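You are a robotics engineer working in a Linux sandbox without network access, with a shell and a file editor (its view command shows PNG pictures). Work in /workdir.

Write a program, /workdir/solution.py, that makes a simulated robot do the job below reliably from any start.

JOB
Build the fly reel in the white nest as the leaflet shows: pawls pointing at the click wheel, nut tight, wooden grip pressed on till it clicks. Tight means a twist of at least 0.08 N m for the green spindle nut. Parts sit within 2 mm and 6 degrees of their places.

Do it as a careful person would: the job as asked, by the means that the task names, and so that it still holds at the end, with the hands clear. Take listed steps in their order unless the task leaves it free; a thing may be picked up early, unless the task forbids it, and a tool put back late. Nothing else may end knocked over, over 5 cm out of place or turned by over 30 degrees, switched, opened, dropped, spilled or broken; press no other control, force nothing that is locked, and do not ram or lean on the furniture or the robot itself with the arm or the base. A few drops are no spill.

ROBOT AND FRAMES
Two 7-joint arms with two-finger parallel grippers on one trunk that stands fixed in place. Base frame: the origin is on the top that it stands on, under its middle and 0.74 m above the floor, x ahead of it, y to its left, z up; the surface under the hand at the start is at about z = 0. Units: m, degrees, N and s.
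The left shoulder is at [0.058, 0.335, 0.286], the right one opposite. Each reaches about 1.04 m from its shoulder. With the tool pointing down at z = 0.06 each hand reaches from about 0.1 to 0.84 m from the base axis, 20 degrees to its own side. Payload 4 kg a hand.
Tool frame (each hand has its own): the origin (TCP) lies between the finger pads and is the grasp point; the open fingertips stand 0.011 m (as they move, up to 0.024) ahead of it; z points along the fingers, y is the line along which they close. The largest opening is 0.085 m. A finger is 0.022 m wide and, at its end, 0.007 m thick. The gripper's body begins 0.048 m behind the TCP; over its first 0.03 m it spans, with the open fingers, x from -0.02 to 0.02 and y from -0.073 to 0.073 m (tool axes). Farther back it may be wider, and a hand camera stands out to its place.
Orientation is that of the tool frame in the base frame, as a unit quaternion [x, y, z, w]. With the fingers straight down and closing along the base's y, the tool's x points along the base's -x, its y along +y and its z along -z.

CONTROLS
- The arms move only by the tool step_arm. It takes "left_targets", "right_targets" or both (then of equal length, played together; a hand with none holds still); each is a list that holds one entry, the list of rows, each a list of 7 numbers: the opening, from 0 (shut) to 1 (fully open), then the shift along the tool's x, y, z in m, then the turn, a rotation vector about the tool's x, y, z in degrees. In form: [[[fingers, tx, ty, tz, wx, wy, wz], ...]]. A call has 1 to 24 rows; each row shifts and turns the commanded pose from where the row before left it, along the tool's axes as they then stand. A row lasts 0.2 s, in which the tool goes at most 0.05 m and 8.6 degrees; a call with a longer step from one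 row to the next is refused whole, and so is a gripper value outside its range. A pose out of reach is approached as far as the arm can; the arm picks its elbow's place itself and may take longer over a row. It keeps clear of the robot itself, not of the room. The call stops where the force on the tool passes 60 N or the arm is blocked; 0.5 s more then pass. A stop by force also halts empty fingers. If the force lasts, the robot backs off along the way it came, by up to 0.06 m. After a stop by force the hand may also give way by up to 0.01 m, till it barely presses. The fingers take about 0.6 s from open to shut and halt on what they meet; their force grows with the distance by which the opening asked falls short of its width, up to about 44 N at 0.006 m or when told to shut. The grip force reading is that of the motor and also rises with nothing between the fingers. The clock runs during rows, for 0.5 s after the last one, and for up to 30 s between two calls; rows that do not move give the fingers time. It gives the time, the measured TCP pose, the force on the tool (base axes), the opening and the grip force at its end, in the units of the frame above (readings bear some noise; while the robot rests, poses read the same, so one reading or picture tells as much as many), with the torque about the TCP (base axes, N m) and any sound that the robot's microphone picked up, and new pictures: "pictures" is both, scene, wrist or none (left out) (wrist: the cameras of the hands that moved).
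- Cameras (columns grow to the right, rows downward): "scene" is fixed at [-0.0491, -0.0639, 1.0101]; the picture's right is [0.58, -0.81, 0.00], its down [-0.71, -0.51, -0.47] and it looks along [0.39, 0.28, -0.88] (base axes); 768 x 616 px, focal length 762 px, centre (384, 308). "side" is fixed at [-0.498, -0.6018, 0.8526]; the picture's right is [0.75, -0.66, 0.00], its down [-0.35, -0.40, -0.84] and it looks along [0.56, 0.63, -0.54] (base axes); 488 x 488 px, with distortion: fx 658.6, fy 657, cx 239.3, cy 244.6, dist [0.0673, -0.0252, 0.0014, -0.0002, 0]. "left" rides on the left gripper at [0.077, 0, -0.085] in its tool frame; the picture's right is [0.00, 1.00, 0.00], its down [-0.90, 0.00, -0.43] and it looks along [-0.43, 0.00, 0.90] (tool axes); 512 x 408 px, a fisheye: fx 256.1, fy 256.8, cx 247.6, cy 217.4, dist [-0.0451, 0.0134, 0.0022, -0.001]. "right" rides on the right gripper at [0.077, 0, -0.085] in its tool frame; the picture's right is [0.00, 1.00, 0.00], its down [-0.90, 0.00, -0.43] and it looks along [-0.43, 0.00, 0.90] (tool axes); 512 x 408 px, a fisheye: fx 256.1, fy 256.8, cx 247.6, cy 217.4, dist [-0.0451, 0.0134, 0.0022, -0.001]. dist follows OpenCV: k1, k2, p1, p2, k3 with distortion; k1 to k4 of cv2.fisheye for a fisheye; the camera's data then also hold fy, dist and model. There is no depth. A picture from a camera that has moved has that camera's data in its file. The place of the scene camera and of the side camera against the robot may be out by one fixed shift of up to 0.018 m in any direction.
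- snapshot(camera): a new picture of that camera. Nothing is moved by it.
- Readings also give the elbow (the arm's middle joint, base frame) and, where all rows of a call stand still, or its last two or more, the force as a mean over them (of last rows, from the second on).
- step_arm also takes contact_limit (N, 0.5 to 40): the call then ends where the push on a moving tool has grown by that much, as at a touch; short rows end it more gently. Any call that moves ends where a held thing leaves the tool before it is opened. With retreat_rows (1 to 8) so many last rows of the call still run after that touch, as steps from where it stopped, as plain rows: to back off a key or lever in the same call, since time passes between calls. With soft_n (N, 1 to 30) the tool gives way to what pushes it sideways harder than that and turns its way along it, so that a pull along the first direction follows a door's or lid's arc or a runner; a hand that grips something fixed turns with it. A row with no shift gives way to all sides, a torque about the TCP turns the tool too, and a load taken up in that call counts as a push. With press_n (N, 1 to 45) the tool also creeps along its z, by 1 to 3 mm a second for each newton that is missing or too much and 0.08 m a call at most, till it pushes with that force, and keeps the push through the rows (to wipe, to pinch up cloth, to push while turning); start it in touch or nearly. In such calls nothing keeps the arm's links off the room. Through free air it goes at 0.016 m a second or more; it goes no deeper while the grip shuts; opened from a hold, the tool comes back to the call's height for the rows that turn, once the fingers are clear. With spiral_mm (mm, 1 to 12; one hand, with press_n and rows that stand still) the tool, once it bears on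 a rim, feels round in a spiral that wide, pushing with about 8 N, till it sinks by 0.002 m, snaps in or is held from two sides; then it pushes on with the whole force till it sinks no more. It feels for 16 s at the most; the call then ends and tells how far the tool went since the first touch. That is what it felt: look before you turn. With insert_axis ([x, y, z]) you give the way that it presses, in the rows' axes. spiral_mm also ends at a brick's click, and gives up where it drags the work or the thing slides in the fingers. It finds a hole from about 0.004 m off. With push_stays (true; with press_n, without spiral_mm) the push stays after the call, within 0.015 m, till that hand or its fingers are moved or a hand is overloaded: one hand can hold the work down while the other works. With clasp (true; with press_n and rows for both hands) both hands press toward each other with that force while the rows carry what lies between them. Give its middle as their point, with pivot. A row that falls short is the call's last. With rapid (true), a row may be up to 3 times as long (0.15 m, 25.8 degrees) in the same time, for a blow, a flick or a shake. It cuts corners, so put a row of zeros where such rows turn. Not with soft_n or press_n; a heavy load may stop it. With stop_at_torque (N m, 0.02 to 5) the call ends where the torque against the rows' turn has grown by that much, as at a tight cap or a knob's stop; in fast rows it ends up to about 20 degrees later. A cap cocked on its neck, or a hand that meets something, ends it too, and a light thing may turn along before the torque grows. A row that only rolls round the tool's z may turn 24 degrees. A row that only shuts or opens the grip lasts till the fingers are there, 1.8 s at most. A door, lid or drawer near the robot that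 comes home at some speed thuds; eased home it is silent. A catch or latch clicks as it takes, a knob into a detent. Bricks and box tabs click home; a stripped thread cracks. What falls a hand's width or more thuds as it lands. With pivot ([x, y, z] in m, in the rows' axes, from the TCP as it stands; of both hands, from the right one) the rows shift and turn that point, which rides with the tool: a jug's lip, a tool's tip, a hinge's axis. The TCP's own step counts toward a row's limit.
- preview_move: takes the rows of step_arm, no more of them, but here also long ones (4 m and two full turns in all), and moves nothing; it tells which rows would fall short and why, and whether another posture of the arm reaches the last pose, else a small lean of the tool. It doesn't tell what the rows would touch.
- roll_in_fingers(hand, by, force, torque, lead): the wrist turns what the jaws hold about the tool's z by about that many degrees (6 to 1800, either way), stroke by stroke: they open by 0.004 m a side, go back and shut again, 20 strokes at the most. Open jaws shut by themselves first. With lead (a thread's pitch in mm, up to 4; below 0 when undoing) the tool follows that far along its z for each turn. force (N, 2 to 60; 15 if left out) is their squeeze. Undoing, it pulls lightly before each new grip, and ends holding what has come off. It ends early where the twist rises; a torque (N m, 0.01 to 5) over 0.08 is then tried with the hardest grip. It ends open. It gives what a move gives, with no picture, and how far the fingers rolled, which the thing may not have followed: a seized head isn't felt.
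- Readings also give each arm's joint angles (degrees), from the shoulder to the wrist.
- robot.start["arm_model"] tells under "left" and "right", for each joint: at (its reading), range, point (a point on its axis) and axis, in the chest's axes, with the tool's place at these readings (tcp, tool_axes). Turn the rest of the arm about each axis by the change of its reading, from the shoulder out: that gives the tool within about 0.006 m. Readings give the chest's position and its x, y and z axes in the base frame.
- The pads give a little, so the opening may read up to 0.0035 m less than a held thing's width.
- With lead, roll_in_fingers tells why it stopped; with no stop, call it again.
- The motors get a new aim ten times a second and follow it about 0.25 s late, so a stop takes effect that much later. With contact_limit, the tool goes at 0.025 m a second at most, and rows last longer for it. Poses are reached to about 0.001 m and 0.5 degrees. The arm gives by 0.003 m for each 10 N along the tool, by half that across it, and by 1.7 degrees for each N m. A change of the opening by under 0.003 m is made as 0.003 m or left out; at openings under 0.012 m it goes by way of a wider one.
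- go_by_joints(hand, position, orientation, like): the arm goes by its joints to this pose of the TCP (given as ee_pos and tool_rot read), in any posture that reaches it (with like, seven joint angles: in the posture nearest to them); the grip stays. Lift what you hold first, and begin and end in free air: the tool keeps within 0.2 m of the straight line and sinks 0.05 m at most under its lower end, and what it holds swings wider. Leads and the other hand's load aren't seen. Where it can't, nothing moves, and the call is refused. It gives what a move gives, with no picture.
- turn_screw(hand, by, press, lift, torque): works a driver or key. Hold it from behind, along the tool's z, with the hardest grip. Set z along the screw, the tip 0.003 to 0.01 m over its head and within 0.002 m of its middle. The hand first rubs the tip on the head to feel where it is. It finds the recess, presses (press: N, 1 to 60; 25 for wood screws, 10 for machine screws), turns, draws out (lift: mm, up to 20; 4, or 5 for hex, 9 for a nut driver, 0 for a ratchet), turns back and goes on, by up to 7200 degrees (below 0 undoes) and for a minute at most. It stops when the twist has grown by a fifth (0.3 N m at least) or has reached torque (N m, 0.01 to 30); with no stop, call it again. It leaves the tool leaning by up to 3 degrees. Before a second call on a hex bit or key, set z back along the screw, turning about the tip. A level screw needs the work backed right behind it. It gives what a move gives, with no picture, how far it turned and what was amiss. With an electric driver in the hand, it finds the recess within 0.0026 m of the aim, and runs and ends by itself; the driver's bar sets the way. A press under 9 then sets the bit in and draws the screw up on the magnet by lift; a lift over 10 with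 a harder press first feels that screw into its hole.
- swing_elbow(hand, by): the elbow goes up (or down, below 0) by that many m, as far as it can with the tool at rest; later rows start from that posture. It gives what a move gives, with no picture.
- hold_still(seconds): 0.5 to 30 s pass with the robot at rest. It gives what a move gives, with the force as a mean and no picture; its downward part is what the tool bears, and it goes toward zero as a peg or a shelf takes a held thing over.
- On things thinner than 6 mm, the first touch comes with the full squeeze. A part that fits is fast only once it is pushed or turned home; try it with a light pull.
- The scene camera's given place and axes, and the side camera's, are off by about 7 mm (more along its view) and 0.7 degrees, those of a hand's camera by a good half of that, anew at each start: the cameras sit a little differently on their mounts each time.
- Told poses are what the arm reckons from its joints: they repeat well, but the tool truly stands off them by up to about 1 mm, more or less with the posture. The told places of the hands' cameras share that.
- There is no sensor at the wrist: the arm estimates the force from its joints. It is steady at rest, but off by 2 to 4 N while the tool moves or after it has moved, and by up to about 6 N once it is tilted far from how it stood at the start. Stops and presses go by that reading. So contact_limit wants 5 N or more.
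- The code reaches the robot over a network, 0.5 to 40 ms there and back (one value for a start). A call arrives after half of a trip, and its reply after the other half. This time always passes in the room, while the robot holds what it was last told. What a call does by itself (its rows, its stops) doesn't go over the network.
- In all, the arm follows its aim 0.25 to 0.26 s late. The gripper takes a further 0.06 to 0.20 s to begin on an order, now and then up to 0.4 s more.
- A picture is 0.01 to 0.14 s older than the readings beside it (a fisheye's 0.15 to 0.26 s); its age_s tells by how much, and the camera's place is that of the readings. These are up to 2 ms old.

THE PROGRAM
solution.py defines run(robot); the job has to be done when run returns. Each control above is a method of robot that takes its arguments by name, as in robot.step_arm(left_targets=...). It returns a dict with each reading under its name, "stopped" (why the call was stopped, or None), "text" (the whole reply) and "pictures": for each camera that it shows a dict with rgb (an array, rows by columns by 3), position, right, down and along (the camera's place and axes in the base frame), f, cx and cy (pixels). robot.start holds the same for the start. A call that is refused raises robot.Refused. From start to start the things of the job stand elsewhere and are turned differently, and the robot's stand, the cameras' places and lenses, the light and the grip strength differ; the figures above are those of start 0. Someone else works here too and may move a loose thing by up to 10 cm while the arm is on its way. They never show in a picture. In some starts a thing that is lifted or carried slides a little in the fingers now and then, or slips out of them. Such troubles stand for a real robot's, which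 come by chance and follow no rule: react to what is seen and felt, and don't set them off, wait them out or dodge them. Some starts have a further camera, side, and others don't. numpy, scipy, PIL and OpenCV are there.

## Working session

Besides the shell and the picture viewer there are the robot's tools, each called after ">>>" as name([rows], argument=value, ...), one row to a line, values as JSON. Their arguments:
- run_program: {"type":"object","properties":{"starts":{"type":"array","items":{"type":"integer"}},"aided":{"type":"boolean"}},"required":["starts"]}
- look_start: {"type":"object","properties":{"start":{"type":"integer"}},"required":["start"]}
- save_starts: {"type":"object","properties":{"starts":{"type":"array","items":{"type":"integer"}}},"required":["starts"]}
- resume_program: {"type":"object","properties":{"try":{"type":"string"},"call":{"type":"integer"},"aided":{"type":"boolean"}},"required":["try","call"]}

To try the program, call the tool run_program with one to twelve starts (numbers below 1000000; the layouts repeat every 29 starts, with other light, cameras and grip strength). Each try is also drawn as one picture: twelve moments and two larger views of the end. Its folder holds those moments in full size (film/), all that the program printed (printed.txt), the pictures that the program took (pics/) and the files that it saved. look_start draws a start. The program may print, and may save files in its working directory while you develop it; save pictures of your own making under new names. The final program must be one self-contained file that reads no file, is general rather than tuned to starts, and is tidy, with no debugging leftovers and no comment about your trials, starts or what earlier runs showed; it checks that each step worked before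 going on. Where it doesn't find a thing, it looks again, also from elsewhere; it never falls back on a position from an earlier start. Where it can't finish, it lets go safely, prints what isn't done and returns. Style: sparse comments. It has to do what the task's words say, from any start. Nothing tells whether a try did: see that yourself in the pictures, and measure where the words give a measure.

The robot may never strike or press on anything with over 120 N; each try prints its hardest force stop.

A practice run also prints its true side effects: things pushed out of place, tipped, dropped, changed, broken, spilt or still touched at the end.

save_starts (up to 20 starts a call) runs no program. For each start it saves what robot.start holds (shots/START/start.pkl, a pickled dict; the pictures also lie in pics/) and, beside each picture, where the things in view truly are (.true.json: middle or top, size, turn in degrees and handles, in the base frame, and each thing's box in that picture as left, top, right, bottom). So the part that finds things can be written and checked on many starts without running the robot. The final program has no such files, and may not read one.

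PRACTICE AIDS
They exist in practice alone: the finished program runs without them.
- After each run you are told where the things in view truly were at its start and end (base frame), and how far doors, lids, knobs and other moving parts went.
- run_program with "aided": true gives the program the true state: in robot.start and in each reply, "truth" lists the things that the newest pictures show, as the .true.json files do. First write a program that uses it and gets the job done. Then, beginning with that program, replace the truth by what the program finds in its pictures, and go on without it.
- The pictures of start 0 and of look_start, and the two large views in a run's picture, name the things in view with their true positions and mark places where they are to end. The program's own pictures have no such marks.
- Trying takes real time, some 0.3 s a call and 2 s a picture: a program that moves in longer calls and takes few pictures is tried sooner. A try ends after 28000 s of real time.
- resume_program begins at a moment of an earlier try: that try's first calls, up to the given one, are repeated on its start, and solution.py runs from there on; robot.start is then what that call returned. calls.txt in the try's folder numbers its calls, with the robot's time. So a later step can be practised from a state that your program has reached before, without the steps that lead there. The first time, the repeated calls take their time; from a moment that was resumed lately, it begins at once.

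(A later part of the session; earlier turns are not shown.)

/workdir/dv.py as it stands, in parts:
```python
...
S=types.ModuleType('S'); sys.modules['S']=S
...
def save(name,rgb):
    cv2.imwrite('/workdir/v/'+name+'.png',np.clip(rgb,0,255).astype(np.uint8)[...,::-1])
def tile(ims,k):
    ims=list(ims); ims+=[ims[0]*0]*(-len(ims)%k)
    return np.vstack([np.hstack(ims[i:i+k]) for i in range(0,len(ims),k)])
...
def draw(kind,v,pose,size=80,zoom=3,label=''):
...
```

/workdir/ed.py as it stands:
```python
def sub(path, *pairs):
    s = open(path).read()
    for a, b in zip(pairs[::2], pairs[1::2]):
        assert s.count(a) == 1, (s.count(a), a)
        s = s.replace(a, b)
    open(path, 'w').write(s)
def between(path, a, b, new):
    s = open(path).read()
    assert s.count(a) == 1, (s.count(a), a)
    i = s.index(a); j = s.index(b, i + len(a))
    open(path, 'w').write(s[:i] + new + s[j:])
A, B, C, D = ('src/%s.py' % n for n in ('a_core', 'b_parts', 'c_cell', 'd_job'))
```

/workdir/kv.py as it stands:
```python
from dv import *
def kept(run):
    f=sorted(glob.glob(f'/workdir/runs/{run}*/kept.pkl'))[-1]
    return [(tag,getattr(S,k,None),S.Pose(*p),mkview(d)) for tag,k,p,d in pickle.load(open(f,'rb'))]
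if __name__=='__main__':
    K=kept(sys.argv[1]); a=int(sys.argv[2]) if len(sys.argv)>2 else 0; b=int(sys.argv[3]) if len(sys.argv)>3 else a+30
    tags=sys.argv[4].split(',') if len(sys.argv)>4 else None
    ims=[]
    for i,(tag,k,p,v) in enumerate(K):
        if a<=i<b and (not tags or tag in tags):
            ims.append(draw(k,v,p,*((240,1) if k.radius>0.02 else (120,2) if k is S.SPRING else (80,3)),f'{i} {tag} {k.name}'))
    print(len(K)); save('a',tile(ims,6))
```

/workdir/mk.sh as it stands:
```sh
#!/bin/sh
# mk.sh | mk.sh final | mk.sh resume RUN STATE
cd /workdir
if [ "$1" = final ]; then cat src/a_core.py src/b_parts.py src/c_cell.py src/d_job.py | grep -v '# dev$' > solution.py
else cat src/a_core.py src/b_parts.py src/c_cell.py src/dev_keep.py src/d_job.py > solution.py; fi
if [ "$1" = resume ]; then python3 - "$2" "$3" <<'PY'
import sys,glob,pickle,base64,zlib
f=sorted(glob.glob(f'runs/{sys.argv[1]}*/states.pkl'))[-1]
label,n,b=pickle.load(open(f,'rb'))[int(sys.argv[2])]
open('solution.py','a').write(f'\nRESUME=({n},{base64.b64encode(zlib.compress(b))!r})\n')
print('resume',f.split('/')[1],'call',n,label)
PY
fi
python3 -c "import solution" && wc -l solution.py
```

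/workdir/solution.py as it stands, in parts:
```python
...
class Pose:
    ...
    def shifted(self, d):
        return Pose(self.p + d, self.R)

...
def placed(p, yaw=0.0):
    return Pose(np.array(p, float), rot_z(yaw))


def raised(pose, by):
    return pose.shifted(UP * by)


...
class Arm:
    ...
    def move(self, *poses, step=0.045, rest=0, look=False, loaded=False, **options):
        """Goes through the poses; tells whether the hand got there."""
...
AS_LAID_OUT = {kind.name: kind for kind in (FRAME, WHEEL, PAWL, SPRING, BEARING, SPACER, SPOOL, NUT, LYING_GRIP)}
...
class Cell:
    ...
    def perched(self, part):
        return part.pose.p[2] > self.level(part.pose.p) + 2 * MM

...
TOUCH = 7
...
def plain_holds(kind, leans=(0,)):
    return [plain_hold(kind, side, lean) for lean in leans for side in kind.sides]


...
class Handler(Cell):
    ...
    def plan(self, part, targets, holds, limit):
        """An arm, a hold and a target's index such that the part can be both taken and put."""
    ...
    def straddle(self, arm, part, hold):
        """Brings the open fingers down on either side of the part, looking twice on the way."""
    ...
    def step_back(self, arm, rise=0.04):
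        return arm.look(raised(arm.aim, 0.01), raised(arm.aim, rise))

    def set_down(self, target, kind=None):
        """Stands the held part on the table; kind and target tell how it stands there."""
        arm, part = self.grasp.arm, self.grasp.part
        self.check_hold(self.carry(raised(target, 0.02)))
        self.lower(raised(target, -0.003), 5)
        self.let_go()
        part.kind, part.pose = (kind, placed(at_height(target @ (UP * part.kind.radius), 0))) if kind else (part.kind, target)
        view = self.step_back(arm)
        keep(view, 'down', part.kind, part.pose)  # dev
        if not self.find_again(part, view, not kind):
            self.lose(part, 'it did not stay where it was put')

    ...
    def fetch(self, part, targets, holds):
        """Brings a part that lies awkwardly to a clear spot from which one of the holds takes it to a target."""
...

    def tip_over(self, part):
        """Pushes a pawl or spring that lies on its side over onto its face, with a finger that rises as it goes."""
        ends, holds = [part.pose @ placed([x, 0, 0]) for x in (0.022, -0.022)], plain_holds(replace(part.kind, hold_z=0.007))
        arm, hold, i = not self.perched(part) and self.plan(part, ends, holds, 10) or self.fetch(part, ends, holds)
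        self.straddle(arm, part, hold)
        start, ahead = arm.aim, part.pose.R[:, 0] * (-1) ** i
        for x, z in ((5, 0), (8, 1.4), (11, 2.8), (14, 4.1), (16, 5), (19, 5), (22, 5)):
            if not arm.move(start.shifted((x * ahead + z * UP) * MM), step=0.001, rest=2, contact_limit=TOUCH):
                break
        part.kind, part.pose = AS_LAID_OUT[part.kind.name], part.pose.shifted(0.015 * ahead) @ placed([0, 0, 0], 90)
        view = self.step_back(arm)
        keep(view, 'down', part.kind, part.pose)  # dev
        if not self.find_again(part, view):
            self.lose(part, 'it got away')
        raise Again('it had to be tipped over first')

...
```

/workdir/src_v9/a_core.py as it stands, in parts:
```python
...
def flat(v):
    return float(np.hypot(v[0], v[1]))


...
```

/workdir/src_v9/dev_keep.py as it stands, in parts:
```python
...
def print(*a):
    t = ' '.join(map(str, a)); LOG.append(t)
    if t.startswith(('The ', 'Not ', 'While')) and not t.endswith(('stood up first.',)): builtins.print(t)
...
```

>>> run_program(starts=[128,129,130,131,132,133,134,135,136,137,138,139], aided=true)

```text
start 128: the program ran to its end; ended at 813 s after 329 calls; force stops 0; side effects: none; picture: runs/084_start128/film.png
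truly, at the start (base frame, m): fly reel frame middle [0.342, 0.3, 0.031], turned -106.0 degrees; bronze click wheel middle [0.094, 0.013, 0.004], turned 15.0 degrees; red pawl middle [0.248, -0.139, 0.004], turned 141.0 degrees; pawl spring middle [0.156, 0.035, 0.004], turned 139.0 degrees; small spool bearing middle [0.24, 0.347, 0.004], turned 164.0 degrees; red pawl middle [0.083, -0.13, 0.004], turned -137.0 degrees; pawl spring middle [0.273, -0.016, 0.004], turned -180.0 degrees; small spool bearing middle [0.135, 0.12, 0.004], turned -109.0 degrees; brass bearing spacer middle [0.463, 0.137, 0.007], turned -150.0 degrees; fly reel spool middle [0.411, -0.087, 0.02], turned -172.0 degrees; green spindle nut middle [0.181, 0.09, 0.007], turned 26.0 degrees; wooden grip middle [0.237, 0.005, 0.007], turned 46.0 degrees; knurled rotor nut middle [0.359, -0.227, 0.007], turned -91.0 degrees; winged drag nut middle [0.408, -0.277, 0.01], turned -91.0 degrees; fly reel leaflet middle [0.585, 0.112, 0.133], turned -91.0 degrees; rusty bearing middle [0.289, -0.226, 0.006], turned -91.0 degrees
truly, at the end (base frame, m): fly reel frame middle [0.332, 0.119, 0.037], turned -91.0 degrees; bronze click wheel middle [0.324, 0.12, 0.015], turned 75.0 degrees; red pawl middle [0.325, 0.141, 0.014], turned 87.0 degrees; pawl spring middle [0.329, 0.151, 0.014], turned 89.0 degrees; small spool bearing middle [0.325, 0.12, 0.045], turned 149.0 degrees; red pawl middle [0.324, 0.098, 0.014], turned -88.0 degrees; pawl spring middle [0.321, 0.088, 0.014], turned -91.0 degrees; small spool bearing middle [0.325, 0.12, 0.023], turned -125.0 degrees; brass bearing spacer middle [0.324, 0.12, 0.034], turned -135.0 degrees; fly reel spool middle [0.325, 0.119, 0.041], turned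 -92.0 degrees; green spindle nut middle [0.324, 0.119, 0.066], turned 20.0 degrees; wooden grip middle [0.324, 0.081, 0.062], turned 60.0 degrees; gear brush middle [0.104, 0.814, 0.045], turned -91.0 degrees; green cleaner flask middle [0.104, 0.87, 0.04], turned -91.0 degrees; yellow grease jar middle [0.103, 0.755, 0.021], turned -91.0 degrees; pink swab carton middle [0.102, 0.68, 0.031], turned -91.0 degrees
The click wheel once more: it had to be moved first.
The fly reel is built.
The verdict: 11 seen; frame z 0.037 tilt 0 odd: []

start 129: the program ran to its end; ended at 1051 s after 429 calls; force stops 0; side effects: none; picture: runs/084_start129/film.png
truly, at the start (base frame, m): fly reel frame middle [0.349, 0.294, 0.031], turned -21.0 degrees; bronze click wheel middle [0.149, 0.047, 0.004], turned 8.0 degrees; red pawl middle [0.081, 0.047, 0.004], turned -45.0 degrees; pawl spring middle [0.251, -0.156, 0.004], turned 53.0 degrees; small spool bearing middle [0.126, 0.142, 0.004], turned -66.0 degrees; red pawl middle [0.222, -0.103, 0.004], turned -153.0 degrees; pawl spring middle [0.205, -0.004, 0.004], turned 167.0 degrees; small spool bearing middle [0.44, 0.169, 0.004], turned -78.0 degrees; brass bearing spacer middle [0.041, 0.216, 0.007], turned 31.0 degrees; fly reel spool middle [0.33, -0.047, 0.02], turned 162.0 degrees; green spindle nut middle [0.224, 0.231, 0.007], turned 139.0 degrees; wooden grip middle [0.169, 0.218, 0.007], turned -67.0 degrees; winged drag nut middle [0.399, -0.292, 0.01], turned -88.0 degrees; knurled rotor nut middle [0.348, -0.243, 0.007], turned -88.0 degrees; fly reel leaflet middle [0.572, 0.108, 0.133], turned -88.0 degrees; bearing retainer middle [0.33, -0.304, 0.005], turned -88.0 degrees
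truly, at the end (base frame, m): fly reel frame middle [0.307, 0.101, 0.037], turned -88.0 degrees; bronze click wheel middle [0.299, 0.101, 0.015], turned 39.0 degrees; pawl spring middle [0.302, 0.132, 0.014], turned 92.0 degrees; small spool bearing middle [0.299, 0.101, 0.045], turned -79.0 degrees; red pawl middle [0.298, 0.122, 0.014], turned 93.0 degrees; pawl spring middle [0.296, 0.07, 0.014], turned -88.0 degrees; small spool bearing middle [0.299, 0.101, 0.023], turned -91.0 degrees; brass bearing spacer middle [0.299, 0.101, 0.034], turned -30.0 degrees; fly reel spool middle [0.299, 0.101, 0.041], turned -89.0 degrees; green spindle nut middle [0.299, 0.101, 0.066], turned 118.0 degrees; wooden grip middle [0.299, 0.062, 0.061], turned -51.0 degrees; gear brush middle [0.049, 0.786, 0.045], turned -88.0 degrees; green cleaner flask middle [0.048, 0.842, 0.04], turned -88.0 degrees; yellow grease jar middle [0.051, 0.727, 0.021], turned -88.0 degrees; care kit leaflet middle [0.497, 0.666, 0.133], turned -88.0 degrees; care kit case middle [0.239, 0.614, 0.012], turned -88.0 degrees
The pawl once more: it was not where it had been seen.
The pawl once more: it had to be moved first.
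The pawl once more: it slipped out of the fingers.
The pawl once more: it lay elsewhere.
The pawl once more: it had to be tipped over first.
The grip once more: it had to be moved first.
The fly reel is built.
The verdict: 11 seen; frame z 0.037 tilt 0 odd: [('red pawl', np.float64(0.9), 1.0, 180)]

start 130: the program ran to its end; ended at 1113 s after 399 calls; force stops 0; side effects: none; picture: runs/084_start130/film.png
truly, at the start (base frame, m): fly reel frame middle [0.197, 0.36, 0.031], turned -71.0 degrees; bronze click wheel middle [0.137, 0.138, 0.004], turned -96.0 degrees; red pawl middle [0.155, -0.016, 0.004], turned -54.0 degrees; pawl spring middle [0.514, -0.071, 0.004], turned 2.0 degrees; small spool bearing middle [0.402, 0.398, 0.004], turned -15.0 degrees; red pawl middle [0.205, 0.007, 0.004], turned -159.0 degrees; pawl spring middle [0.243, -0.152, 0.004], turned -64.0 degrees; small spool bearing middle [0.37, 0.312, 0.004], turned 128.0 degrees; brass bearing spacer middle [0.467, 0.189, 0.007], turned 117.0 degrees; fly reel spool middle [0.34, -0.003, 0.02], turned -36.0 degrees; green spindle nut middle [0.317, 0.305, 0.007], turned -84.0 degrees; wooden grip middle [0.266, 0.169, 0.007], turned 90.0 degrees; fly reel leaflet middle [0.614, 0.195, 0.133], turned -85.0 degrees; knurled rotor nut middle [0.409, -0.167, 0.007], turned -85.0 degrees; rusty bearing middle [0.339, -0.173, 0.006], turned -85.0 degrees; bearing retainer middle [0.394, -0.229, 0.005], turned -85.0 degrees
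truly, at the end (base frame, m): fly reel frame middle [0.35, 0.175, 0.037], turned -85.0 degrees; bronze click wheel middle [0.342, 0.174, 0.015], turned -106.0 degrees; red pawl middle [0.344, 0.153, 0.014], turned -86.0 degrees; pawl spring middle [0.341, 0.143, 0.014], turned -85.0 degrees; small spool bearing middle [0.342, 0.174, 0.045], turned -56.0 degrees; red pawl middle [0.34, 0.195, 0.014], turned 95.0 degrees; pawl spring middle [0.343, 0.205, 0.014], turned 95.0 degrees; small spool bearing middle [0.342, 0.174, 0.023], turned 103.0 degrees; brass bearing spacer middle [0.342, 0.174, 0.034], turned 107.0 degrees; fly reel spool middle [0.342, 0.174, 0.041], turned -84.0 degrees; green spindle nut middle [0.342, 0.174, 0.066], turned -107.0 degrees; wooden grip middle [0.346, 0.136, 0.062], turned 95.0 degrees; orange wax stick middle [0.124, 0.87, 0.028], turned -85.0 degrees; gear brush middle [0.056, 0.845, 0.045], turned -85.0 degrees; pink swab carton middle [0.067, 0.711, 0.031], turned -85.0 degrees; yellow grease jar middle [0.061, 0.786, 0.021], turned -85.0 degrees
The spring once more: it had to be moved first.
The spring once more: it was not where it had been seen.
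The grip once more: it had to be moved first.
The fly reel is built.
The verdict: 11 seen; frame z 0.037 tilt 0 odd: []

start 131: the program ran to its end; ended at 901 s after 369 calls; force stops 0; side effects: none; picture: runs/084_start131/film.png
truly, at the start (base frame, m): fly reel frame middle [0.38, 0.36, 0.031], turned 7.0 degrees; bronze click wheel middle [0.237, 0.056, 0.004], turned -106.0 degrees; red pawl middle [0.064, 0.057, 0.004], turned 4.0 degrees; pawl spring middle [0.269, 0.333, 0.004], turned -125.0 degrees; small spool bearing middle [0.191, 0.251, 0.004], turned -86.0 degrees; red pawl middle [0.211, 0.005, 0.004], turned 135.0 degrees; pawl spring middle [0.169, -0.066, 0.004], turned 172.0 degrees; small spool bearing middle [0.24, 0.242, 0.004], turned 180.0 degrees; brass bearing spacer middle [0.292, 0.404, 0.007], turned -15.0 degrees; fly reel spool middle [0.405, -0.019, 0.02], turned -38.0 degrees; green spindle nut middle [0.14, 0.258, 0.007], turned -118.0 degrees; wooden grip middle [0.18, 0.087, 0.007], turned -59.0 degrees; care kit leaflet middle [0.516, 0.725, 0.133], turned -87.0 degrees; fly reel leaflet middle [0.602, 0.168, 0.133], turned -87.0 degrees; care kit case middle [0.26, 0.668, 0.012], turned -87.0 degrees; knurled rotor nut middle [0.384, -0.187, 0.007], turned -87.0 degrees
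truly, at the end (base frame, m): fly reel frame middle [0.337, 0.157, 0.037], turned -88.0 degrees; bronze click wheel middle [0.329, 0.157, 0.016], turned -70.0 degrees; red pawl middle [0.33, 0.136, 0.014], turned -87.0 degrees; pawl spring middle [0.327, 0.125, 0.014], turned -87.0 degrees; small spool bearing middle [0.329, 0.157, 0.045], turned -99.0 degrees; red pawl middle [0.328, 0.178, 0.014], turned 92.0 degrees; pawl spring middle [0.331, 0.188, 0.014], turned 93.0 degrees; small spool bearing middle [0.329, 0.157, 0.023], turned 166.0 degrees; brass bearing spacer middle [0.329, 0.157, 0.034], turned -72.0 degrees; fly reel spool middle [0.329, 0.157, 0.042], turned -87.0 degrees; green spindle nut middle [0.329, 0.157, 0.066], turned -135.0 degrees; wooden grip middle [0.331, 0.118, 0.061], turned -73.0 degrees; orange wax stick middle [0.136, 0.86, 0.028], turned -87.0 degrees; gear brush middle [0.067, 0.836, 0.045], turned -87.0 degrees; green cleaner flask middle [0.064, 0.892, 0.04], turned -87.0 degrees; yellow grease jar middle [0.07, 0.778, 0.021], turned -87.0 degrees
The click wheel once more: it lay elsewhere.
The pawl once more: it had to be moved first.
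The nut once more: it had to be moved first.
The grip once more: it had to be moved first.
The fly reel is built.
The verdict: 11 seen; frame z 0.037 tilt 0 odd: []

start 132: the program ran to its end; ended at 931 s after 396 calls; force stops 0; side effects: none; picture: runs/084_start132/film.png
truly, at the start (base frame, m): fly reel frame middle [0.35, 0.415, 0.031], turned 170.0 degrees; bronze click wheel middle [0.177, 0.075, 0.004], turned -164.0 degrees; red pawl middle [0.268, 0.053, 0.004], turned -133.0 degrees; pawl spring middle [0.199, 0.013, 0.004], turned -84.0 degrees; small spool bearing middle [0.159, 0.375, 0.004], turned -55.0 degrees; red pawl middle [0.115, -0.028, 0.004], turned 119.0 degrees; pawl spring middle [0.446, -0.116, 0.004], turned 120.0 degrees; small spool bearing middle [0.347, 0.299, 0.004], turned 135.0 degrees; brass bearing spacer middle [0.386, 0.281, 0.007], turned -74.0 degrees; fly reel spool middle [0.404, 0.057, 0.02], turned -54.0 degrees; green spindle nut middle [0.118, 0.171, 0.007], turned -89.0 degrees; wooden grip middle [0.269, 0.302, 0.007], turned -54.0 degrees; fly reel leaflet middle [0.588, 0.201, 0.133], turned -83.0 degrees; knurled rotor nut middle [0.417, -0.163, 0.007], turned -84.0 degrees; winged drag nut middle [0.473, -0.207, 0.01], turned -84.0 degrees; rusty bearing middle [0.348, -0.171, 0.006], turned -84.0 degrees
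truly, at the end (base frame, m): fly reel frame middle [0.348, 0.177, 0.037], turned -83.0 degrees; red pawl middle [0.342, 0.155, 0.014], turned -83.0 degrees; small spool bearing middle [0.34, 0.176, 0.045], turned -105.0 degrees; red pawl middle [0.337, 0.197, 0.014], turned 100.0 degrees; pawl spring middle [0.34, 0.207, 0.014], turned 97.0 degrees; small spool bearing middle [0.339, 0.176, 0.023], turned 113.0 degrees; brass bearing spacer middle [0.34, 0.176, 0.034], turned -97.0 degrees; fly reel spool middle [0.34, 0.176, 0.041], turned -84.0 degrees; green spindle nut middle [0.34, 0.176, 0.066], turned -109.0 degrees; wooden grip middle [0.344, 0.138, 0.061], turned -43.0 degrees; care kit leaflet middle [0.489, 0.756, 0.133], turned -84.0 degrees; care kit case middle [0.237, 0.682, 0.012], turned -84.0 degrees; bearing tube middle [0.062, 0.583, 0.029], turned -84.0 degrees
The pawl once more: it had to be moved first.
The bearing once more: it had to be moved first.
The grip once more: it had to be moved first.
The fly reel is built.
The verdict: 11 seen; frame z 0.037 tilt 0 odd: []

start 133: the program ran to its end; ended at 940 s after 377 calls; force stops 0; side effects: none; picture: runs/084_start133/film.png
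truly, at the start (base frame, m): fly reel frame middle [0.431, 0.276, 0.031], turned -97.0 degrees; bronze click wheel middle [0.121, 0.049, 0.004], turned 153.0 degrees; red pawl middle [0.147, -0.068, 0.004], turned -81.0 degrees; pawl spring middle [0.506, 0.169, 0.004], turned 40.0 degrees; small spool bearing middle [0.143, -0.009, 0.004], turned 116.0 degrees; red pawl middle [0.162, -0.133, 0.004], turned -127.0 degrees; pawl spring middle [0.227, -0.019, 0.004], turned -150.0 degrees; small spool bearing middle [0.351, 0.164, 0.004], turned 81.0 degrees; brass bearing spacer middle [0.252, 0.102, 0.007], turned 111.0 degrees; fly reel spool middle [0.345, -0.172, 0.02], turned 144.0 degrees; green spindle nut middle [0.133, 0.175, 0.007], turned 30.0 degrees; wooden grip middle [0.212, 0.056, 0.007], turned -150.0 degrees; fly reel leaflet middle [0.625, 0.006, 0.133], turned -96.0 degrees; knurled rotor nut middle [0.354, -0.311, 0.007], turned -96.0 degrees; care kit case middle [0.366, 0.554, 0.012], turned -96.0 degrees; care kit leaflet middle [0.628, 0.569, 0.133], turned -96.0 degrees
truly, at the end (base frame, m): fly reel frame middle [0.361, 0.037, 0.037], turned -97.0 degrees; bronze click wheel middle [0.353, 0.038, 0.016], turned -166.0 degrees; red pawl middle [0.35, 0.017, 0.014], turned -97.0 degrees; pawl spring middle [0.36, 0.068, 0.014], turned 84.0 degrees; small spool bearing middle [0.353, 0.038, 0.045], turned 95.0 degrees; red pawl middle [0.355, 0.059, 0.014], turned 84.0 degrees; pawl spring middle [0.346, 0.007, 0.014], turned -97.0 degrees; small spool bearing middle [0.353, 0.038, 0.023], turned 74.0 degrees; brass bearing spacer middle [0.352, 0.038, 0.034], turned 90.0 degrees; fly reel spool middle [0.353, 0.037, 0.041], turned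 -97.0 degrees; green spindle nut middle [0.353, 0.038, 0.066], turned -12.0 degrees; wooden grip middle [0.348, 0.0, 0.062], turned -171.0 degrees; gear brush middle [0.202, 0.75, 0.045], turned -96.0 degrees; green cleaner flask middle [0.208, 0.806, 0.04], turned -96.0 degrees; orange wax stick middle [0.274, 0.762, 0.028], turned -96.0 degrees; yellow grease jar middle [0.195, 0.692, 0.021], turned -96.0 degrees
The spring once more: it had to be moved first.
The spring once more: it slipped out of the fingers.
The grip once more: it had to be moved first.
The fly reel is built.
The verdict: 11 seen; frame z 0.037 tilt 0 odd: []

start 134: the program ran to its end; ended at 906 s after 367 calls; force stops 1, the hardest at 60 N; side effects: none; picture: runs/084_start134/film.png
truly, at the start (base frame, m): fly reel frame middle [0.239, 0.301, 0.031], turned -166.0 degrees; bronze click wheel middle [0.243, 0.063, 0.004], turned -96.0 degrees; red pawl middle [0.115, -0.005, 0.004], turned -174.0 degrees; pawl spring middle [0.099, -0.192, 0.004], turned 123.0 degrees; small spool bearing middle [0.212, 0.392, 0.004], turned -120.0 degrees; red pawl middle [0.111, -0.066, 0.004], turned 20.0 degrees; pawl spring middle [0.188, 0.143, 0.004], turned -92.0 degrees; small spool bearing middle [0.455, -0.035, 0.004], turned -6.0 degrees; brass bearing spacer middle [0.212, 0.205, 0.007], turned 32.0 degrees; fly reel spool middle [0.362, -0.055, 0.02], turned -160.0 degrees; green spindle nut middle [0.095, 0.158, 0.007], turned 75.0 degrees; wooden grip middle [0.27, -0.108, 0.007], turned 89.0 degrees; knurled rotor nut middle [0.409, -0.242, 0.007], turned -86.0 degrees; fly reel leaflet middle [0.616, 0.119, 0.133], turned -86.0 degrees; rusty bearing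 middle [0.339, -0.248, 0.006], turned -86.0 degrees; winged drag nut middle [0.462, -0.289, 0.01], turned -86.0 degrees
truly, at the end (base frame, m): fly reel frame middle [0.351, 0.1, 0.037], turned -86.0 degrees; bronze click wheel middle [0.343, 0.1, 0.015], turned -118.0 degrees; red pawl middle [0.344, 0.079, 0.014], turned -84.0 degrees; pawl spring middle [0.344, 0.131, 0.014], turned 95.0 degrees; small spool bearing middle [0.343, 0.1, 0.045], turned 170.0 degrees; red pawl middle [0.341, 0.121, 0.014], turned 93.0 degrees; pawl spring middle [0.341, 0.068, 0.014], turned -85.0 degrees; small spool bearing middle [0.343, 0.1, 0.023], turned -1.0 degrees; brass bearing spacer middle [0.343, 0.1, 0.034], turned 21.0 degrees; fly reel spool middle [0.343, 0.099, 0.041], turned -84.0 degrees; green spindle nut middle [0.343, 0.099, 0.066], turned 49.0 degrees; wooden grip middle [0.347, 0.061, 0.061], turned 154.0 degrees; care kit leaflet middle [0.514, 0.673, 0.133], turned -86.0 degrees; care kit case middle [0.26, 0.609, 0.012], turned -86.0 degrees; scrap tray middle [0.297, -0.555, 0.011], turned -86.0 degrees
The pawl once more: it lay elsewhere.
The pawl once more: it lay elsewhere.
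The bearing once more: it had to be moved first.
The grip once more: it had to be moved first.
The fly reel is built.
The verdict: 11 seen; frame z 0.037 tilt 0 odd: []

start 135: the program ran to its end; ended at 744 s after 289 calls; force stops 0; side effects: none; picture: runs/084_start135/film.png
truly, at the start (base frame, m): fly reel frame middle [0.315, 0.341, 0.031], turned -124.0 degrees; bronze click wheel middle [0.191, 0.053, 0.004], turned 164.0 degrees; red pawl middle [0.084, -0.081, 0.004], turned 176.0 degrees; pawl spring middle [0.332, 0.23, 0.004], turned 70.0 degrees; small spool bearing middle [0.424, 0.199, 0.004], turned -101.0 degrees; red pawl middle [0.117, -0.056, 0.004], turned 0.0 degrees; pawl spring middle [0.232, 0.209, 0.004], turned -75.0 degrees; small spool bearing middle [0.196, 0.105, 0.004], turned -177.0 degrees; brass bearing spacer middle [0.231, -0.029, 0.007], turned -137.0 degrees; fly reel spool middle [0.354, -0.007, 0.02], turned 131.0 degrees; green spindle nut middle [0.192, 0.142, 0.007], turned 172.0 degrees; wooden grip middle [0.112, 0.094, 0.007], turned -34.0 degrees; fly reel leaflet middle [0.593, 0.143, 0.133], turned -86.0 degrees; care kit leaflet middle [0.499, 0.701, 0.133], turned -86.0 degrees; knurled rotor nut middle [0.392, -0.214, 0.007], turned -86.0 degrees; care kit case middle [0.244, 0.637, 0.012], turned -86.0 degrees
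truly, at the end (base frame, m): fly reel frame middle [0.335, 0.128, 0.037], turned -86.0 degrees; bronze click wheel middle [0.327, 0.127, 0.015], turned -163.0 degrees; red pawl middle [0.328, 0.107, 0.014], turned -86.0 degrees; pawl spring middle [0.328, 0.159, 0.014], turned 94.0 degrees; small spool bearing middle [0.327, 0.128, 0.023], turned -96.0 degrees; red pawl middle [0.325, 0.148, 0.014], turned 96.0 degrees; pawl spring middle [0.325, 0.096, 0.014], turned -86.0 degrees; small spool bearing middle [0.327, 0.128, 0.045], turned 173.0 degrees; brass bearing spacer middle [0.327, 0.127, 0.034], turned -132.0 degrees; fly reel spool middle [0.327, 0.127, 0.041], turned -84.0 degrees; green spindle nut middle [0.327, 0.127, 0.066], turned 158.0 degrees; wooden grip middle [0.33, 0.089, 0.061], turned -70.0 degrees; care kit leaflet middle [0.499, 0.701, 0.133], turned -86.0 degrees; care kit case middle [0.244, 0.637, 0.012], turned -86.0 degrees; white oiler middle [0.062, 0.598, 0.04], turned -86.0 degrees; scrap tray middle [0.28, -0.527, 0.011], turned -86.0 degrees
The fly reel is built.
The verdict: 11 seen; frame z 0.037 tilt 0 odd: []

start 136: the program ran to its end; ended at 1137 s after 472 calls; force stops 0; side effects: none; picture: runs/084_start136/film.png
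truly, at the start (base frame, m): fly reel frame middle [0.355, 0.31, 0.031], turned -176.0 degrees; bronze click wheel middle [0.199, 0.038, 0.004], turned 80.0 degrees; red pawl middle [0.139, 0.002, 0.004], turned -44.0 degrees; pawl spring middle [0.142, 0.152, 0.004], turned -152.0 degrees; small spool bearing middle [0.436, 0.143, 0.004], turned -65.0 degrees; red pawl middle [0.036, -0.083, 0.004], turned 61.0 degrees; pawl spring middle [0.375, 0.207, 0.004], turned -34.0 degrees; small spool bearing middle [0.46, 0.048, 0.004], turned -110.0 degrees; brass bearing spacer middle [0.197, 0.33, 0.007], turned 114.0 degrees; fly reel spool middle [0.366, -0.126, 0.02], turned 40.0 degrees; green spindle nut middle [0.216, 0.187, 0.007], turned -63.0 degrees; wooden grip middle [0.235, -0.034, 0.007], turned 122.0 degrees; care kit leaflet middle [0.551, 0.64, 0.133], turned -92.0 degrees; fly reel leaflet middle [0.593, 0.078, 0.133], turned -92.0 degrees; care kit case middle [0.291, 0.602, 0.012], turned -92.0 degrees; knurled rotor nut middle [0.354, -0.26, 0.007], turned -92.0 degrees
truly, at the end (base frame, m): fly reel frame middle [0.33, 0.085, 0.037], turned -91.0 degrees; bronze click wheel middle [0.322, 0.085, 0.015], turned 85.0 degrees; pawl spring middle [0.327, 0.116, 0.014], turned 88.0 degrees; small spool bearing middle [0.322, 0.085, 0.023], turned -64.0 degrees; pawl spring middle [0.318, 0.054, 0.014], turned -91.0 degrees; small spool bearing middle [0.322, 0.085, 0.045], turned -96.0 degrees; brass bearing spacer middle [0.323, 0.085, 0.034], turned 99.0 degrees; fly reel spool middle [0.322, 0.085, 0.041], turned -92.0 degrees; green spindle nut middle [0.322, 0.085, 0.066], turned -85.0 degrees; wooden grip middle [0.321, 0.047, 0.061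], turned 119.0 degrees; orange wax stick middle [0.181, 0.802, 0.028], turned -92.0 degrees; gear brush middle [0.111, 0.784, 0.045], turned -92.0 degrees; green cleaner flask middle [0.112, 0.84, 0.04], turned -92.0 degrees; yellow grease jar middle [0.109, 0.725, 0.021], turned -92.0 degrees; pink swab carton middle [0.107, 0.65, 0.031], turned -92.0 degrees; white oiler middle [0.106, 0.582, 0.04], turned -92.0 degrees
The click wheel once more: it lay elsewhere.
The pawl once more: it slipped out of the fingers.
The pawl once more: it had to be tipped over first.
The pawl once more: it had to be tipped over first.
The pawl once more: it had to be tipped over first.
The pawl once more: it had to be tipped over first.
The pawl once more: it could not be gripped.
The pawl once more: it had to be tipped over first.
The pawl once more: it had to be tipped over first.
The pawl once more: it had to be tipped over first.
The fly reel is built.
The verdict: 11 seen; frame z 0.037 tilt 0 odd: []

start 137: the program ran to its end; ended at 821 s after 338 calls; force stops 0; side effects: none; picture: runs/084_start137/film.png
truly, at the start (base frame, m): fly reel frame middle [0.394, 0.43, 0.031], turned 151.0 degrees; bronze click wheel middle [0.167, -0.003, 0.004], turned 32.0 degrees; red pawl middle [0.341, 0.082, 0.004], turned -21.0 degrees; pawl spring middle [0.452, 0.157, 0.004], turned -171.0 degrees; small spool bearing middle [0.171, 0.422, 0.004], turned -125.0 degrees; red pawl middle [0.095, -0.007, 0.004], turned 22.0 degrees; pawl spring middle [0.222, 0.067, 0.004], turned 172.0 degrees; small spool bearing middle [0.285, 0.358, 0.004], turned -8.0 degrees; brass bearing spacer middle [0.265, -0.004, 0.007], turned -121.0 degrees; fly reel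 spool middle [0.401, -0.024, 0.02], turned 110.0 degrees; green spindle nut middle [0.201, 0.128, 0.007], turned 4.0 degrees; wooden grip middle [0.244, 0.159, 0.007], turned 17.0 degrees; care kit leaflet middle [0.548, 0.746, 0.133], turned -91.0 degrees; care kit case middle [0.288, 0.704, 0.012], turned -91.0 degrees; fly reel leaflet middle [0.602, 0.186, 0.133], turned -91.0 degrees; knurled rotor nut middle [0.365, -0.157, 0.007], turned -91.0 degrees
truly, at the end (base frame, m): fly reel frame middle [0.336, 0.189, 0.037], turned -90.0 degrees; bronze click wheel middle [0.328, 0.188, 0.015], turned 76.0 degrees; red pawl middle [0.328, 0.168, 0.014], turned -91.0 degrees; pawl spring middle [0.332, 0.22, 0.014], turned 89.0 degrees; small spool bearing middle [0.328, 0.188, 0.045], turned 174.0 degrees; red pawl middle [0.329, 0.21, 0.014], turned 93.0 degrees; pawl spring middle [0.325, 0.158, 0.014], turned -90.0 degrees; small spool bearing middle [0.328, 0.189, 0.023], turned -38.0 degrees; brass bearing spacer middle [0.328, 0.188, 0.034], turned -91.0 degrees; fly reel spool middle [0.328, 0.188, 0.041], turned -91.0 degrees; green spindle nut middle [0.328, 0.189, 0.066], turned 30.0 degrees; wooden grip middle [0.328, 0.15, 0.061], turned 27.0 degrees; gear brush middle [0.105, 0.882, 0.045], turned -91.0 degrees; orange wax stick middle [0.175, 0.902, 0.028], turned -91.0 degrees; pink swab carton middle [0.104, 0.748, 0.031], turned -91.0 degrees; yellow grease jar middle [0.105, 0.823, 0.021], turned -91.0 degrees
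The spring once more: it lay elsewhere.
The bearing once more: it had to be moved first.
The bearing once more: it had to be moved first.
The grip once more: it lay elsewhere.
The grip once more: it lay elsewhere.
The fly reel is built.
The verdict: 11 seen; frame z 0.037 tilt 0 odd: []

start 138: the program ran to its end; ended at 805 s after 347 calls; force stops 0; side effects: none; picture: runs/084_start138/film.png
truly, at the start (base frame, m): fly reel frame middle [0.396, 0.308, 0.031], turned 50.0 degrees; bronze click wheel middle [0.295, 0.003, 0.004], turned -64.0 degrees; red pawl middle [0.372, 0.017, 0.004], turned 116.0 degrees; pawl spring middle [0.149, -0.129, 0.004], turned 170.0 degrees; small spool bearing middle [0.497, 0.265, 0.004], turned -41.0 degrees; red pawl middle [0.393, -0.117, 0.004], turned -84.0 degrees; pawl spring middle [0.347, -0.036, 0.004], turned -178.0 degrees; small spool bearing middle [0.162, 0.304, 0.004], turned -90.0 degrees; brass bearing spacer middle [0.258, 0.208, 0.007], turned 132.0 degrees; fly reel spool middle [0.132, 0.145, 0.02], turned -154.0 degrees; green spindle nut middle [0.264, 0.282, 0.007], turned 3.0 degrees; wooden grip middle [0.272, 0.154, 0.007], turned -49.0 degrees; knurled rotor nut middle [0.366, -0.206, 0.007], turned -95.0 degrees; winged drag nut middle [0.411, -0.26, 0.01], turned -95.0 degrees; fly reel leaflet middle [0.62, 0.146, 0.133], turned -96.0 degrees; rusty bearing middle [0.296, -0.2, 0.006], turned -95.0 degrees
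truly, at the end (base frame, m): fly reel frame middle [0.364, 0.141, 0.037], turned -95.0 degrees; bronze click wheel middle [0.356, 0.142, 0.015], turned -38.0 degrees; red pawl middle [0.358, 0.163, 0.014], turned 85.0 degrees; pawl spring middle [0.362, 0.172, 0.014], turned 85.0 degrees; small spool bearing middle [0.356, 0.142, 0.023], turned -31.0 degrees; red pawl middle [0.354, 0.121, 0.014], turned -95.0 degrees; pawl spring middle [0.35, 0.111, 0.014], turned -95.0 degrees; small spool bearing middle [0.356, 0.142, 0.045], turned -108.0 degrees; brass bearing spacer middle [0.356, 0.142, 0.034], turned 127.0 degrees; fly reel spool middle [0.356, 0.142, 0.041], turned -94.0 degrees; green spindle nut middle [0.356, 0.142, 0.066], turned -17.0 degrees; wooden grip middle [0.353, 0.104, 0.061], turned -40.0 degrees; gear brush middle [0.186, 0.85, 0.045], turned -95.0 degrees; orange wax stick middle [0.257, 0.864, 0.028], turned -95.0 degrees; yellow grease jar middle [0.181, 0.792, 0.021], turned -95.0 degrees; pink swab carton middle [0.174, 0.717, 0.031], turned -95.0 degrees
The bearing once more: it had to be moved first.
The grip once more: it had to be moved first.
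The fly reel is built.
The verdict: 11 seen; frame z 0.037 tilt 0 odd: []

start 139: the program ran to its end; ended at 861 s after 360 calls; force stops 0; side effects: none; picture: runs/084_start139/film.png
truly, at the start (base frame, m): fly reel frame middle [0.195, 0.287, 0.031], turned -106.0 degrees; bronze click wheel middle [0.233, -0.055, 0.004], turned 40.0 degrees; red pawl middle [0.094, -0.028, 0.004], turned -138.0 degrees; pawl spring middle [0.15, 0.056, 0.004], turned 78.0 degrees; small spool bearing middle [0.407, 0.173, 0.004], turned -119.0 degrees; red pawl middle [0.239, -0.195, 0.004], turned 96.0 degrees; pawl spring middle [0.442, 0.08, 0.004], turned -177.0 degrees; small spool bearing middle [0.427, 0.305, 0.004], turned -111.0 degrees; brass bearing spacer middle [0.188, 0.016, 0.007], turned 124.0 degrees; fly reel spool middle [0.346, -0.099, 0.02], turned 124.0 degrees; green spindle nut middle [0.128, 0.149, 0.007], turned -132.0 degrees; wooden grip middle [0.201, 0.173, 0.013], turned -63.0 degrees; fly reel leaflet middle [0.576, 0.086, 0.133], turned -91.0 degrees; care kit leaflet middle [0.532, 0.658, 0.133], turned -92.0 degrees; knurled rotor nut middle [0.334, -0.242, 0.007], turned -92.0 degrees; care kit case middle [0.272, 0.619, 0.012], turned -92.0 degrees
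truly, at the end (base frame, m): fly reel frame middle [0.312, 0.104, 0.037], turned -91.0 degrees; bronze click wheel middle [0.304, 0.104, 0.015], turned 53.0 degrees; red pawl middle [0.304, 0.125, 0.014], turned 91.0 degrees; pawl spring middle [0.308, 0.135, 0.014], turned 89.0 degrees; small spool bearing middle [0.304, 0.104, 0.023], turned -134.0 degrees; pawl spring middle [0.299, 0.073, 0.014], turned -92.0 degrees; small spool bearing middle [0.304, 0.104, 0.045], turned -172.0 degrees; brass bearing spacer middle [0.304, 0.104, 0.034], turned 137.0 degrees; fly reel spool middle [0.304, 0.104, 0.041], turned -92.0 degrees; green spindle nut middle [0.304, 0.104, 0.066], turned -151.0 degrees; wooden grip middle [0.303, 0.065, 0.061], turned -82.0 degrees; gear brush middle [0.092, 0.801, 0.045], turned -92.0 degrees; green cleaner flask middle [0.093, 0.857, 0.04], turned -92.0 degrees; yellow grease jar middle [0.09, 0.742, 0.021], turned -92.0 degrees; pink swab carton middle [0.088, 0.667, 0.031], turned -92.0 degrees; white oiler middle [0.086, 0.599, 0.04], turned -92.0 degrees
The frame once more: it lay elsewhere.
The pawl once more: it had to be moved first.
The spring once more: it had to be moved first.
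The fly reel is built.
The verdict: 11 seen; frame z 0.037 tilt 0 odd: []
```

```bash
cd /workdir; grep -n -B14 -A10 'SHORT.*force' runs/084_start134/log.txt | cut -c1-200 | head -50; cat > t.py <<'EOF'
from kv import *
K=kept('084_start136'); ims=[]
for i,(tag,k,p,v) in enumerate(K):
    if k is S.LYING_PAWL or (tag=='down' and k is S.PAWL):
        t=min((t for t in v.truth if t['name']=='red pawl'),key=lambda t:S.flat(np.array(t['centre'])-p.p))
        ims.append(draw(k,v,p,80,3,f"{i} {tag} {t['yaw']} {t['tilt']} {p.yaw:.0f}")); print(i,tag,t['centre'],p.p.round(3),end=' | ')
save('a',tile(ims[:24],6))
EOF
python3 t.py
```

```text
21-  base [0.42 0.22] -0.26 0.41
22-  lowered [ 0.01 -0.32  2.34] False [ 0.3 -1.4  3.9] 
23-  base [ 0.22 -0.76] -0.15 0.42
24-  placed [ 0.21 -0.53] -0.0 0.49
25-== state 2 pawl call 79
26-plan pawl right [-20.  -0.  -0.] [69. -0. -0.] [-3.63  1.69 28.7 ] 12 8.8 [ 25.  55. -60.  88.  50.  67.  14.]
27-  seen [ 0.42 -0.8 ] -0.9 0.66
28-  seen [ 0.26 -0.02] 0.9 0.39
29-  down [-0.33 -0.32  0.  ] False [ 1.5  0.6 -0.1]
30-  closed 0.012 0.15 [ 0.33 -0.21 -0.35] 0.1
31-  carried 0.012 0.32 [-0.29  0.28  0.  ] -0.0
32-  base [ 0.47 -0.65] 0.19 0.42
33-  lowered [-0.58  0.37  8.35] True [ 2.6  0.2 -0.1] 
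34-   spiral {'stopped': 'stopped in row 3 (right hand): it sank and bears again, or is held from two sides; the commanded pose is now the measured one', 'the right tool went since the first touch': [
35:   SHORT [344.9   70.1   39.47] [69. -1.  0.] [344.8  71.1  40.8] [69. -1.  0.] [ 1.2 -0.5  0.1] [25.9, 54.2, -48.3, 96.7, 49.8, 51.5, -25.8] {'stopped': 'stopped in row 1 (right hand): the force o
36-  base [ 0.81 -2.16] 0.56 0.52
37-  placed [ 0.5  -0.19] -6.9 0.82
38-plan pawl right [-77.  30.  -0.] [-70.  30.  -0.] [-4.   -1.07 30.76] 12 3.3 [ 24.  49. -52.  94.  44.  58. -22.]
39-  placed [-1.18  0.35] -5.9 0.5
40-   settle 7 [0.17 0.08 0.52]
41-  regrip [0.5  0.17 0.24] False [1.5 0.3 0.4] 0.0175
42-  base [-0.72  0.82] -0.38 0.36
43-  placed [-0.7 -0.4] 1.7 0.73
44-== state 3 pawl call 113
45-plan pawl right [-12.  -0.  -0.] [64. -0. -0.] [-3.46  2.   28.7 ] 12 5.5 [   9.   45.  -42.  108.   -0.   25. -108.]
30 take [0.257, -0.168, 0.005] [ 0.259 -0.167  0.   ] | 31 take [0.257, -0.168, 0.005] [ 0.259 -0.167  0.   ] | 32 down [0.262, -0.174, 0.005] [ 0.27  -0.178  0.   ] | 33 take [0.262, -0.174, 0.005] [ 0.264 -0.172  0.   ] | 34 take [0.262, -0.174, 0.005] [ 0.264 -0.173  0.   ] | 35 down [0.269, -0.182, 0.005] [ 0.274 -0.184  0.   ] | 36 take [0.269, -0.182, 0.005] [ 0.271 -0.181  0.   ] | 37 take [0.269, -0.182, 0.005] [ 0.271 -0.181  0.   ] | 38 down [0.273, -0.189, 0.005] [ 0.279 -0.193  0.   ] | 39 take [0.273, -0.189, 0.005] [ 0.275 -0.188  0.   ] | 40 take [0.273, -0.189, 0.005] [ 0.275 -0.187  0.   ] | 41 down [0.277, -0.195, 0.005] [ 0.284 -0.2    0.   ] | 48 take [0.277, -0.195, 0.005] [ 0.28  -0.194  0.   ] | 49 take [0.277, -0.195, 0.005] [ 0.279 -0.194  0.   ] | 50 down [0.274, -0.189, 0.005] [ 0.272 -0.181  0.   ] | 51 take [0.274, -0.189, 0.005] [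 0.276 -0.188  0.   ] | 52 take [0.274, -0.189, 0.005] [ 0.276 -0.188  0.   ] | 53 down [0.278, -0.196, 0.005] [ 0.284 -0.201  0.   ] | 54 take [0.278, -0.196, 0.005] [ 0.28  -0.195  0.   ] | 55 take [0.278, -0.196, 0.005] [ 0.28  -0.195  0.   ] | 56 down [0.27, -0.181, 0.004] [ 0.273 -0.182  0.   ] | 
```

View /workdir/v/a.png

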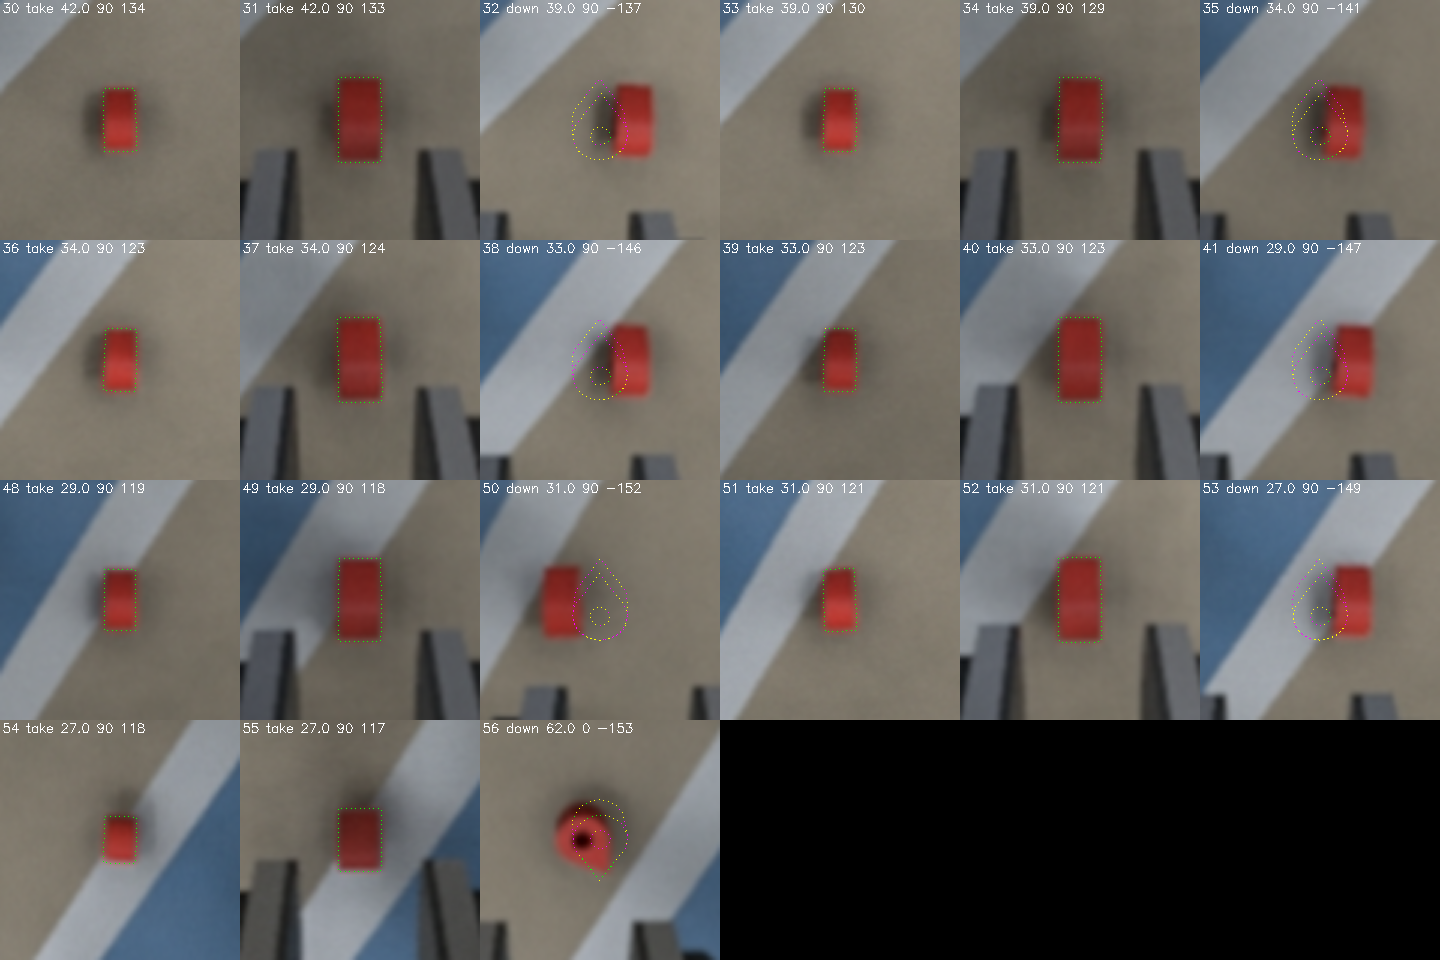

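```bash
cd /workdir && sed -n 34,35p runs/084_start134/log.txt | cut -c150-600; grep -n '== state' runs/084_start136/log.txt | head -8 | tr '\n' ' '; python3 - <<'EOF'
from ed import *
between(D, "    def tip_over(self, part):", "        view = self.step_back(arm)", '''    def tip_over(self, part):
        """Draws a pawl or spring that lies on its side over onto its face, with a fingertip on its top edge."""
        upright = AS_LAID_OUT[part.kind.name]
        holds = [hold for x in (0.0085, -0.0085) for hold in plain_holds(replace(part.kind, hold_x=x, hold_z=upright.width + 0.002))]
        arm, hold, _ = not self.perched(part) and self.plan(part, [raised(part.pose, -0.006)], holds, 10) or self.fetch(part, None, holds)
        self.straddle(arm, part, hold)
        ahead = -np.sign(hold.pose.p[0]) * part.pose.R[:, 0]
        arm.move(raised(arm.aim, -0.004), step=0.001, rest=1, contact_limit=TOUCH)
        print('  on edge', arm.pose.p[2] * 1000 - 24, arm.force)  # dev
        arm.move(raised(arm.aim, -0.002).shifted(0.011 * ahead), step=0.001, rest=1, loaded=True)
        part.kind, part.pose = upright, part.pose.shifted(0.008 * ahead) @ placed([0, 0, 0], 90)
''')
sub(D, "self.plan(part, [raised(part.pose, -0.006)], holds, 10) or self.fetch(part, None, holds)", "self.plan(part, ends, holds, 10) or self.fetch(part, ends, holds)",
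"        upright = AS_LAID_OUT[part.kind.name]\n", "        upright, ends = AS_LAID_OUT[part.kind.name], [raised(part.pose, -0.006)]\n")
EOF
./mk.sh resume 084_start136 5; echo 'ORDER[4:]=[]' >> solution.py
```

```text
, 'the right tool went since the first touch': [0.0016, -0.0026, 0.0001]} [ 0.8  0.9 -0.5]
ed': 'stopped in row 1 (right hand): the force on the tool passed its limit at 60 N (the readings are from after the stop); the commanded pose is now the measured one', 'stops so far': '1, the hardest at 60 N'}
1:== state 0 frame call 3 14:== state 1 click wheel call 61 19:== state 2 click wheel call 65 30:== state 3 pawl call 78 42:== state 4 pawl call 94 50:== state 5 pawl call 103 59:== state 6 pawl call 140 66:== state 7 pawl call 153 resume 084_start136 call 103 pawl
1806 solution.py
```

```bash
cd /workdir && ./mk.sh resume 084_start136 6; echo 'ORDER[4:]=[]' >> solution.py
```

```text
resume 084_start136 call 140 pawl
1806 solution.py
```

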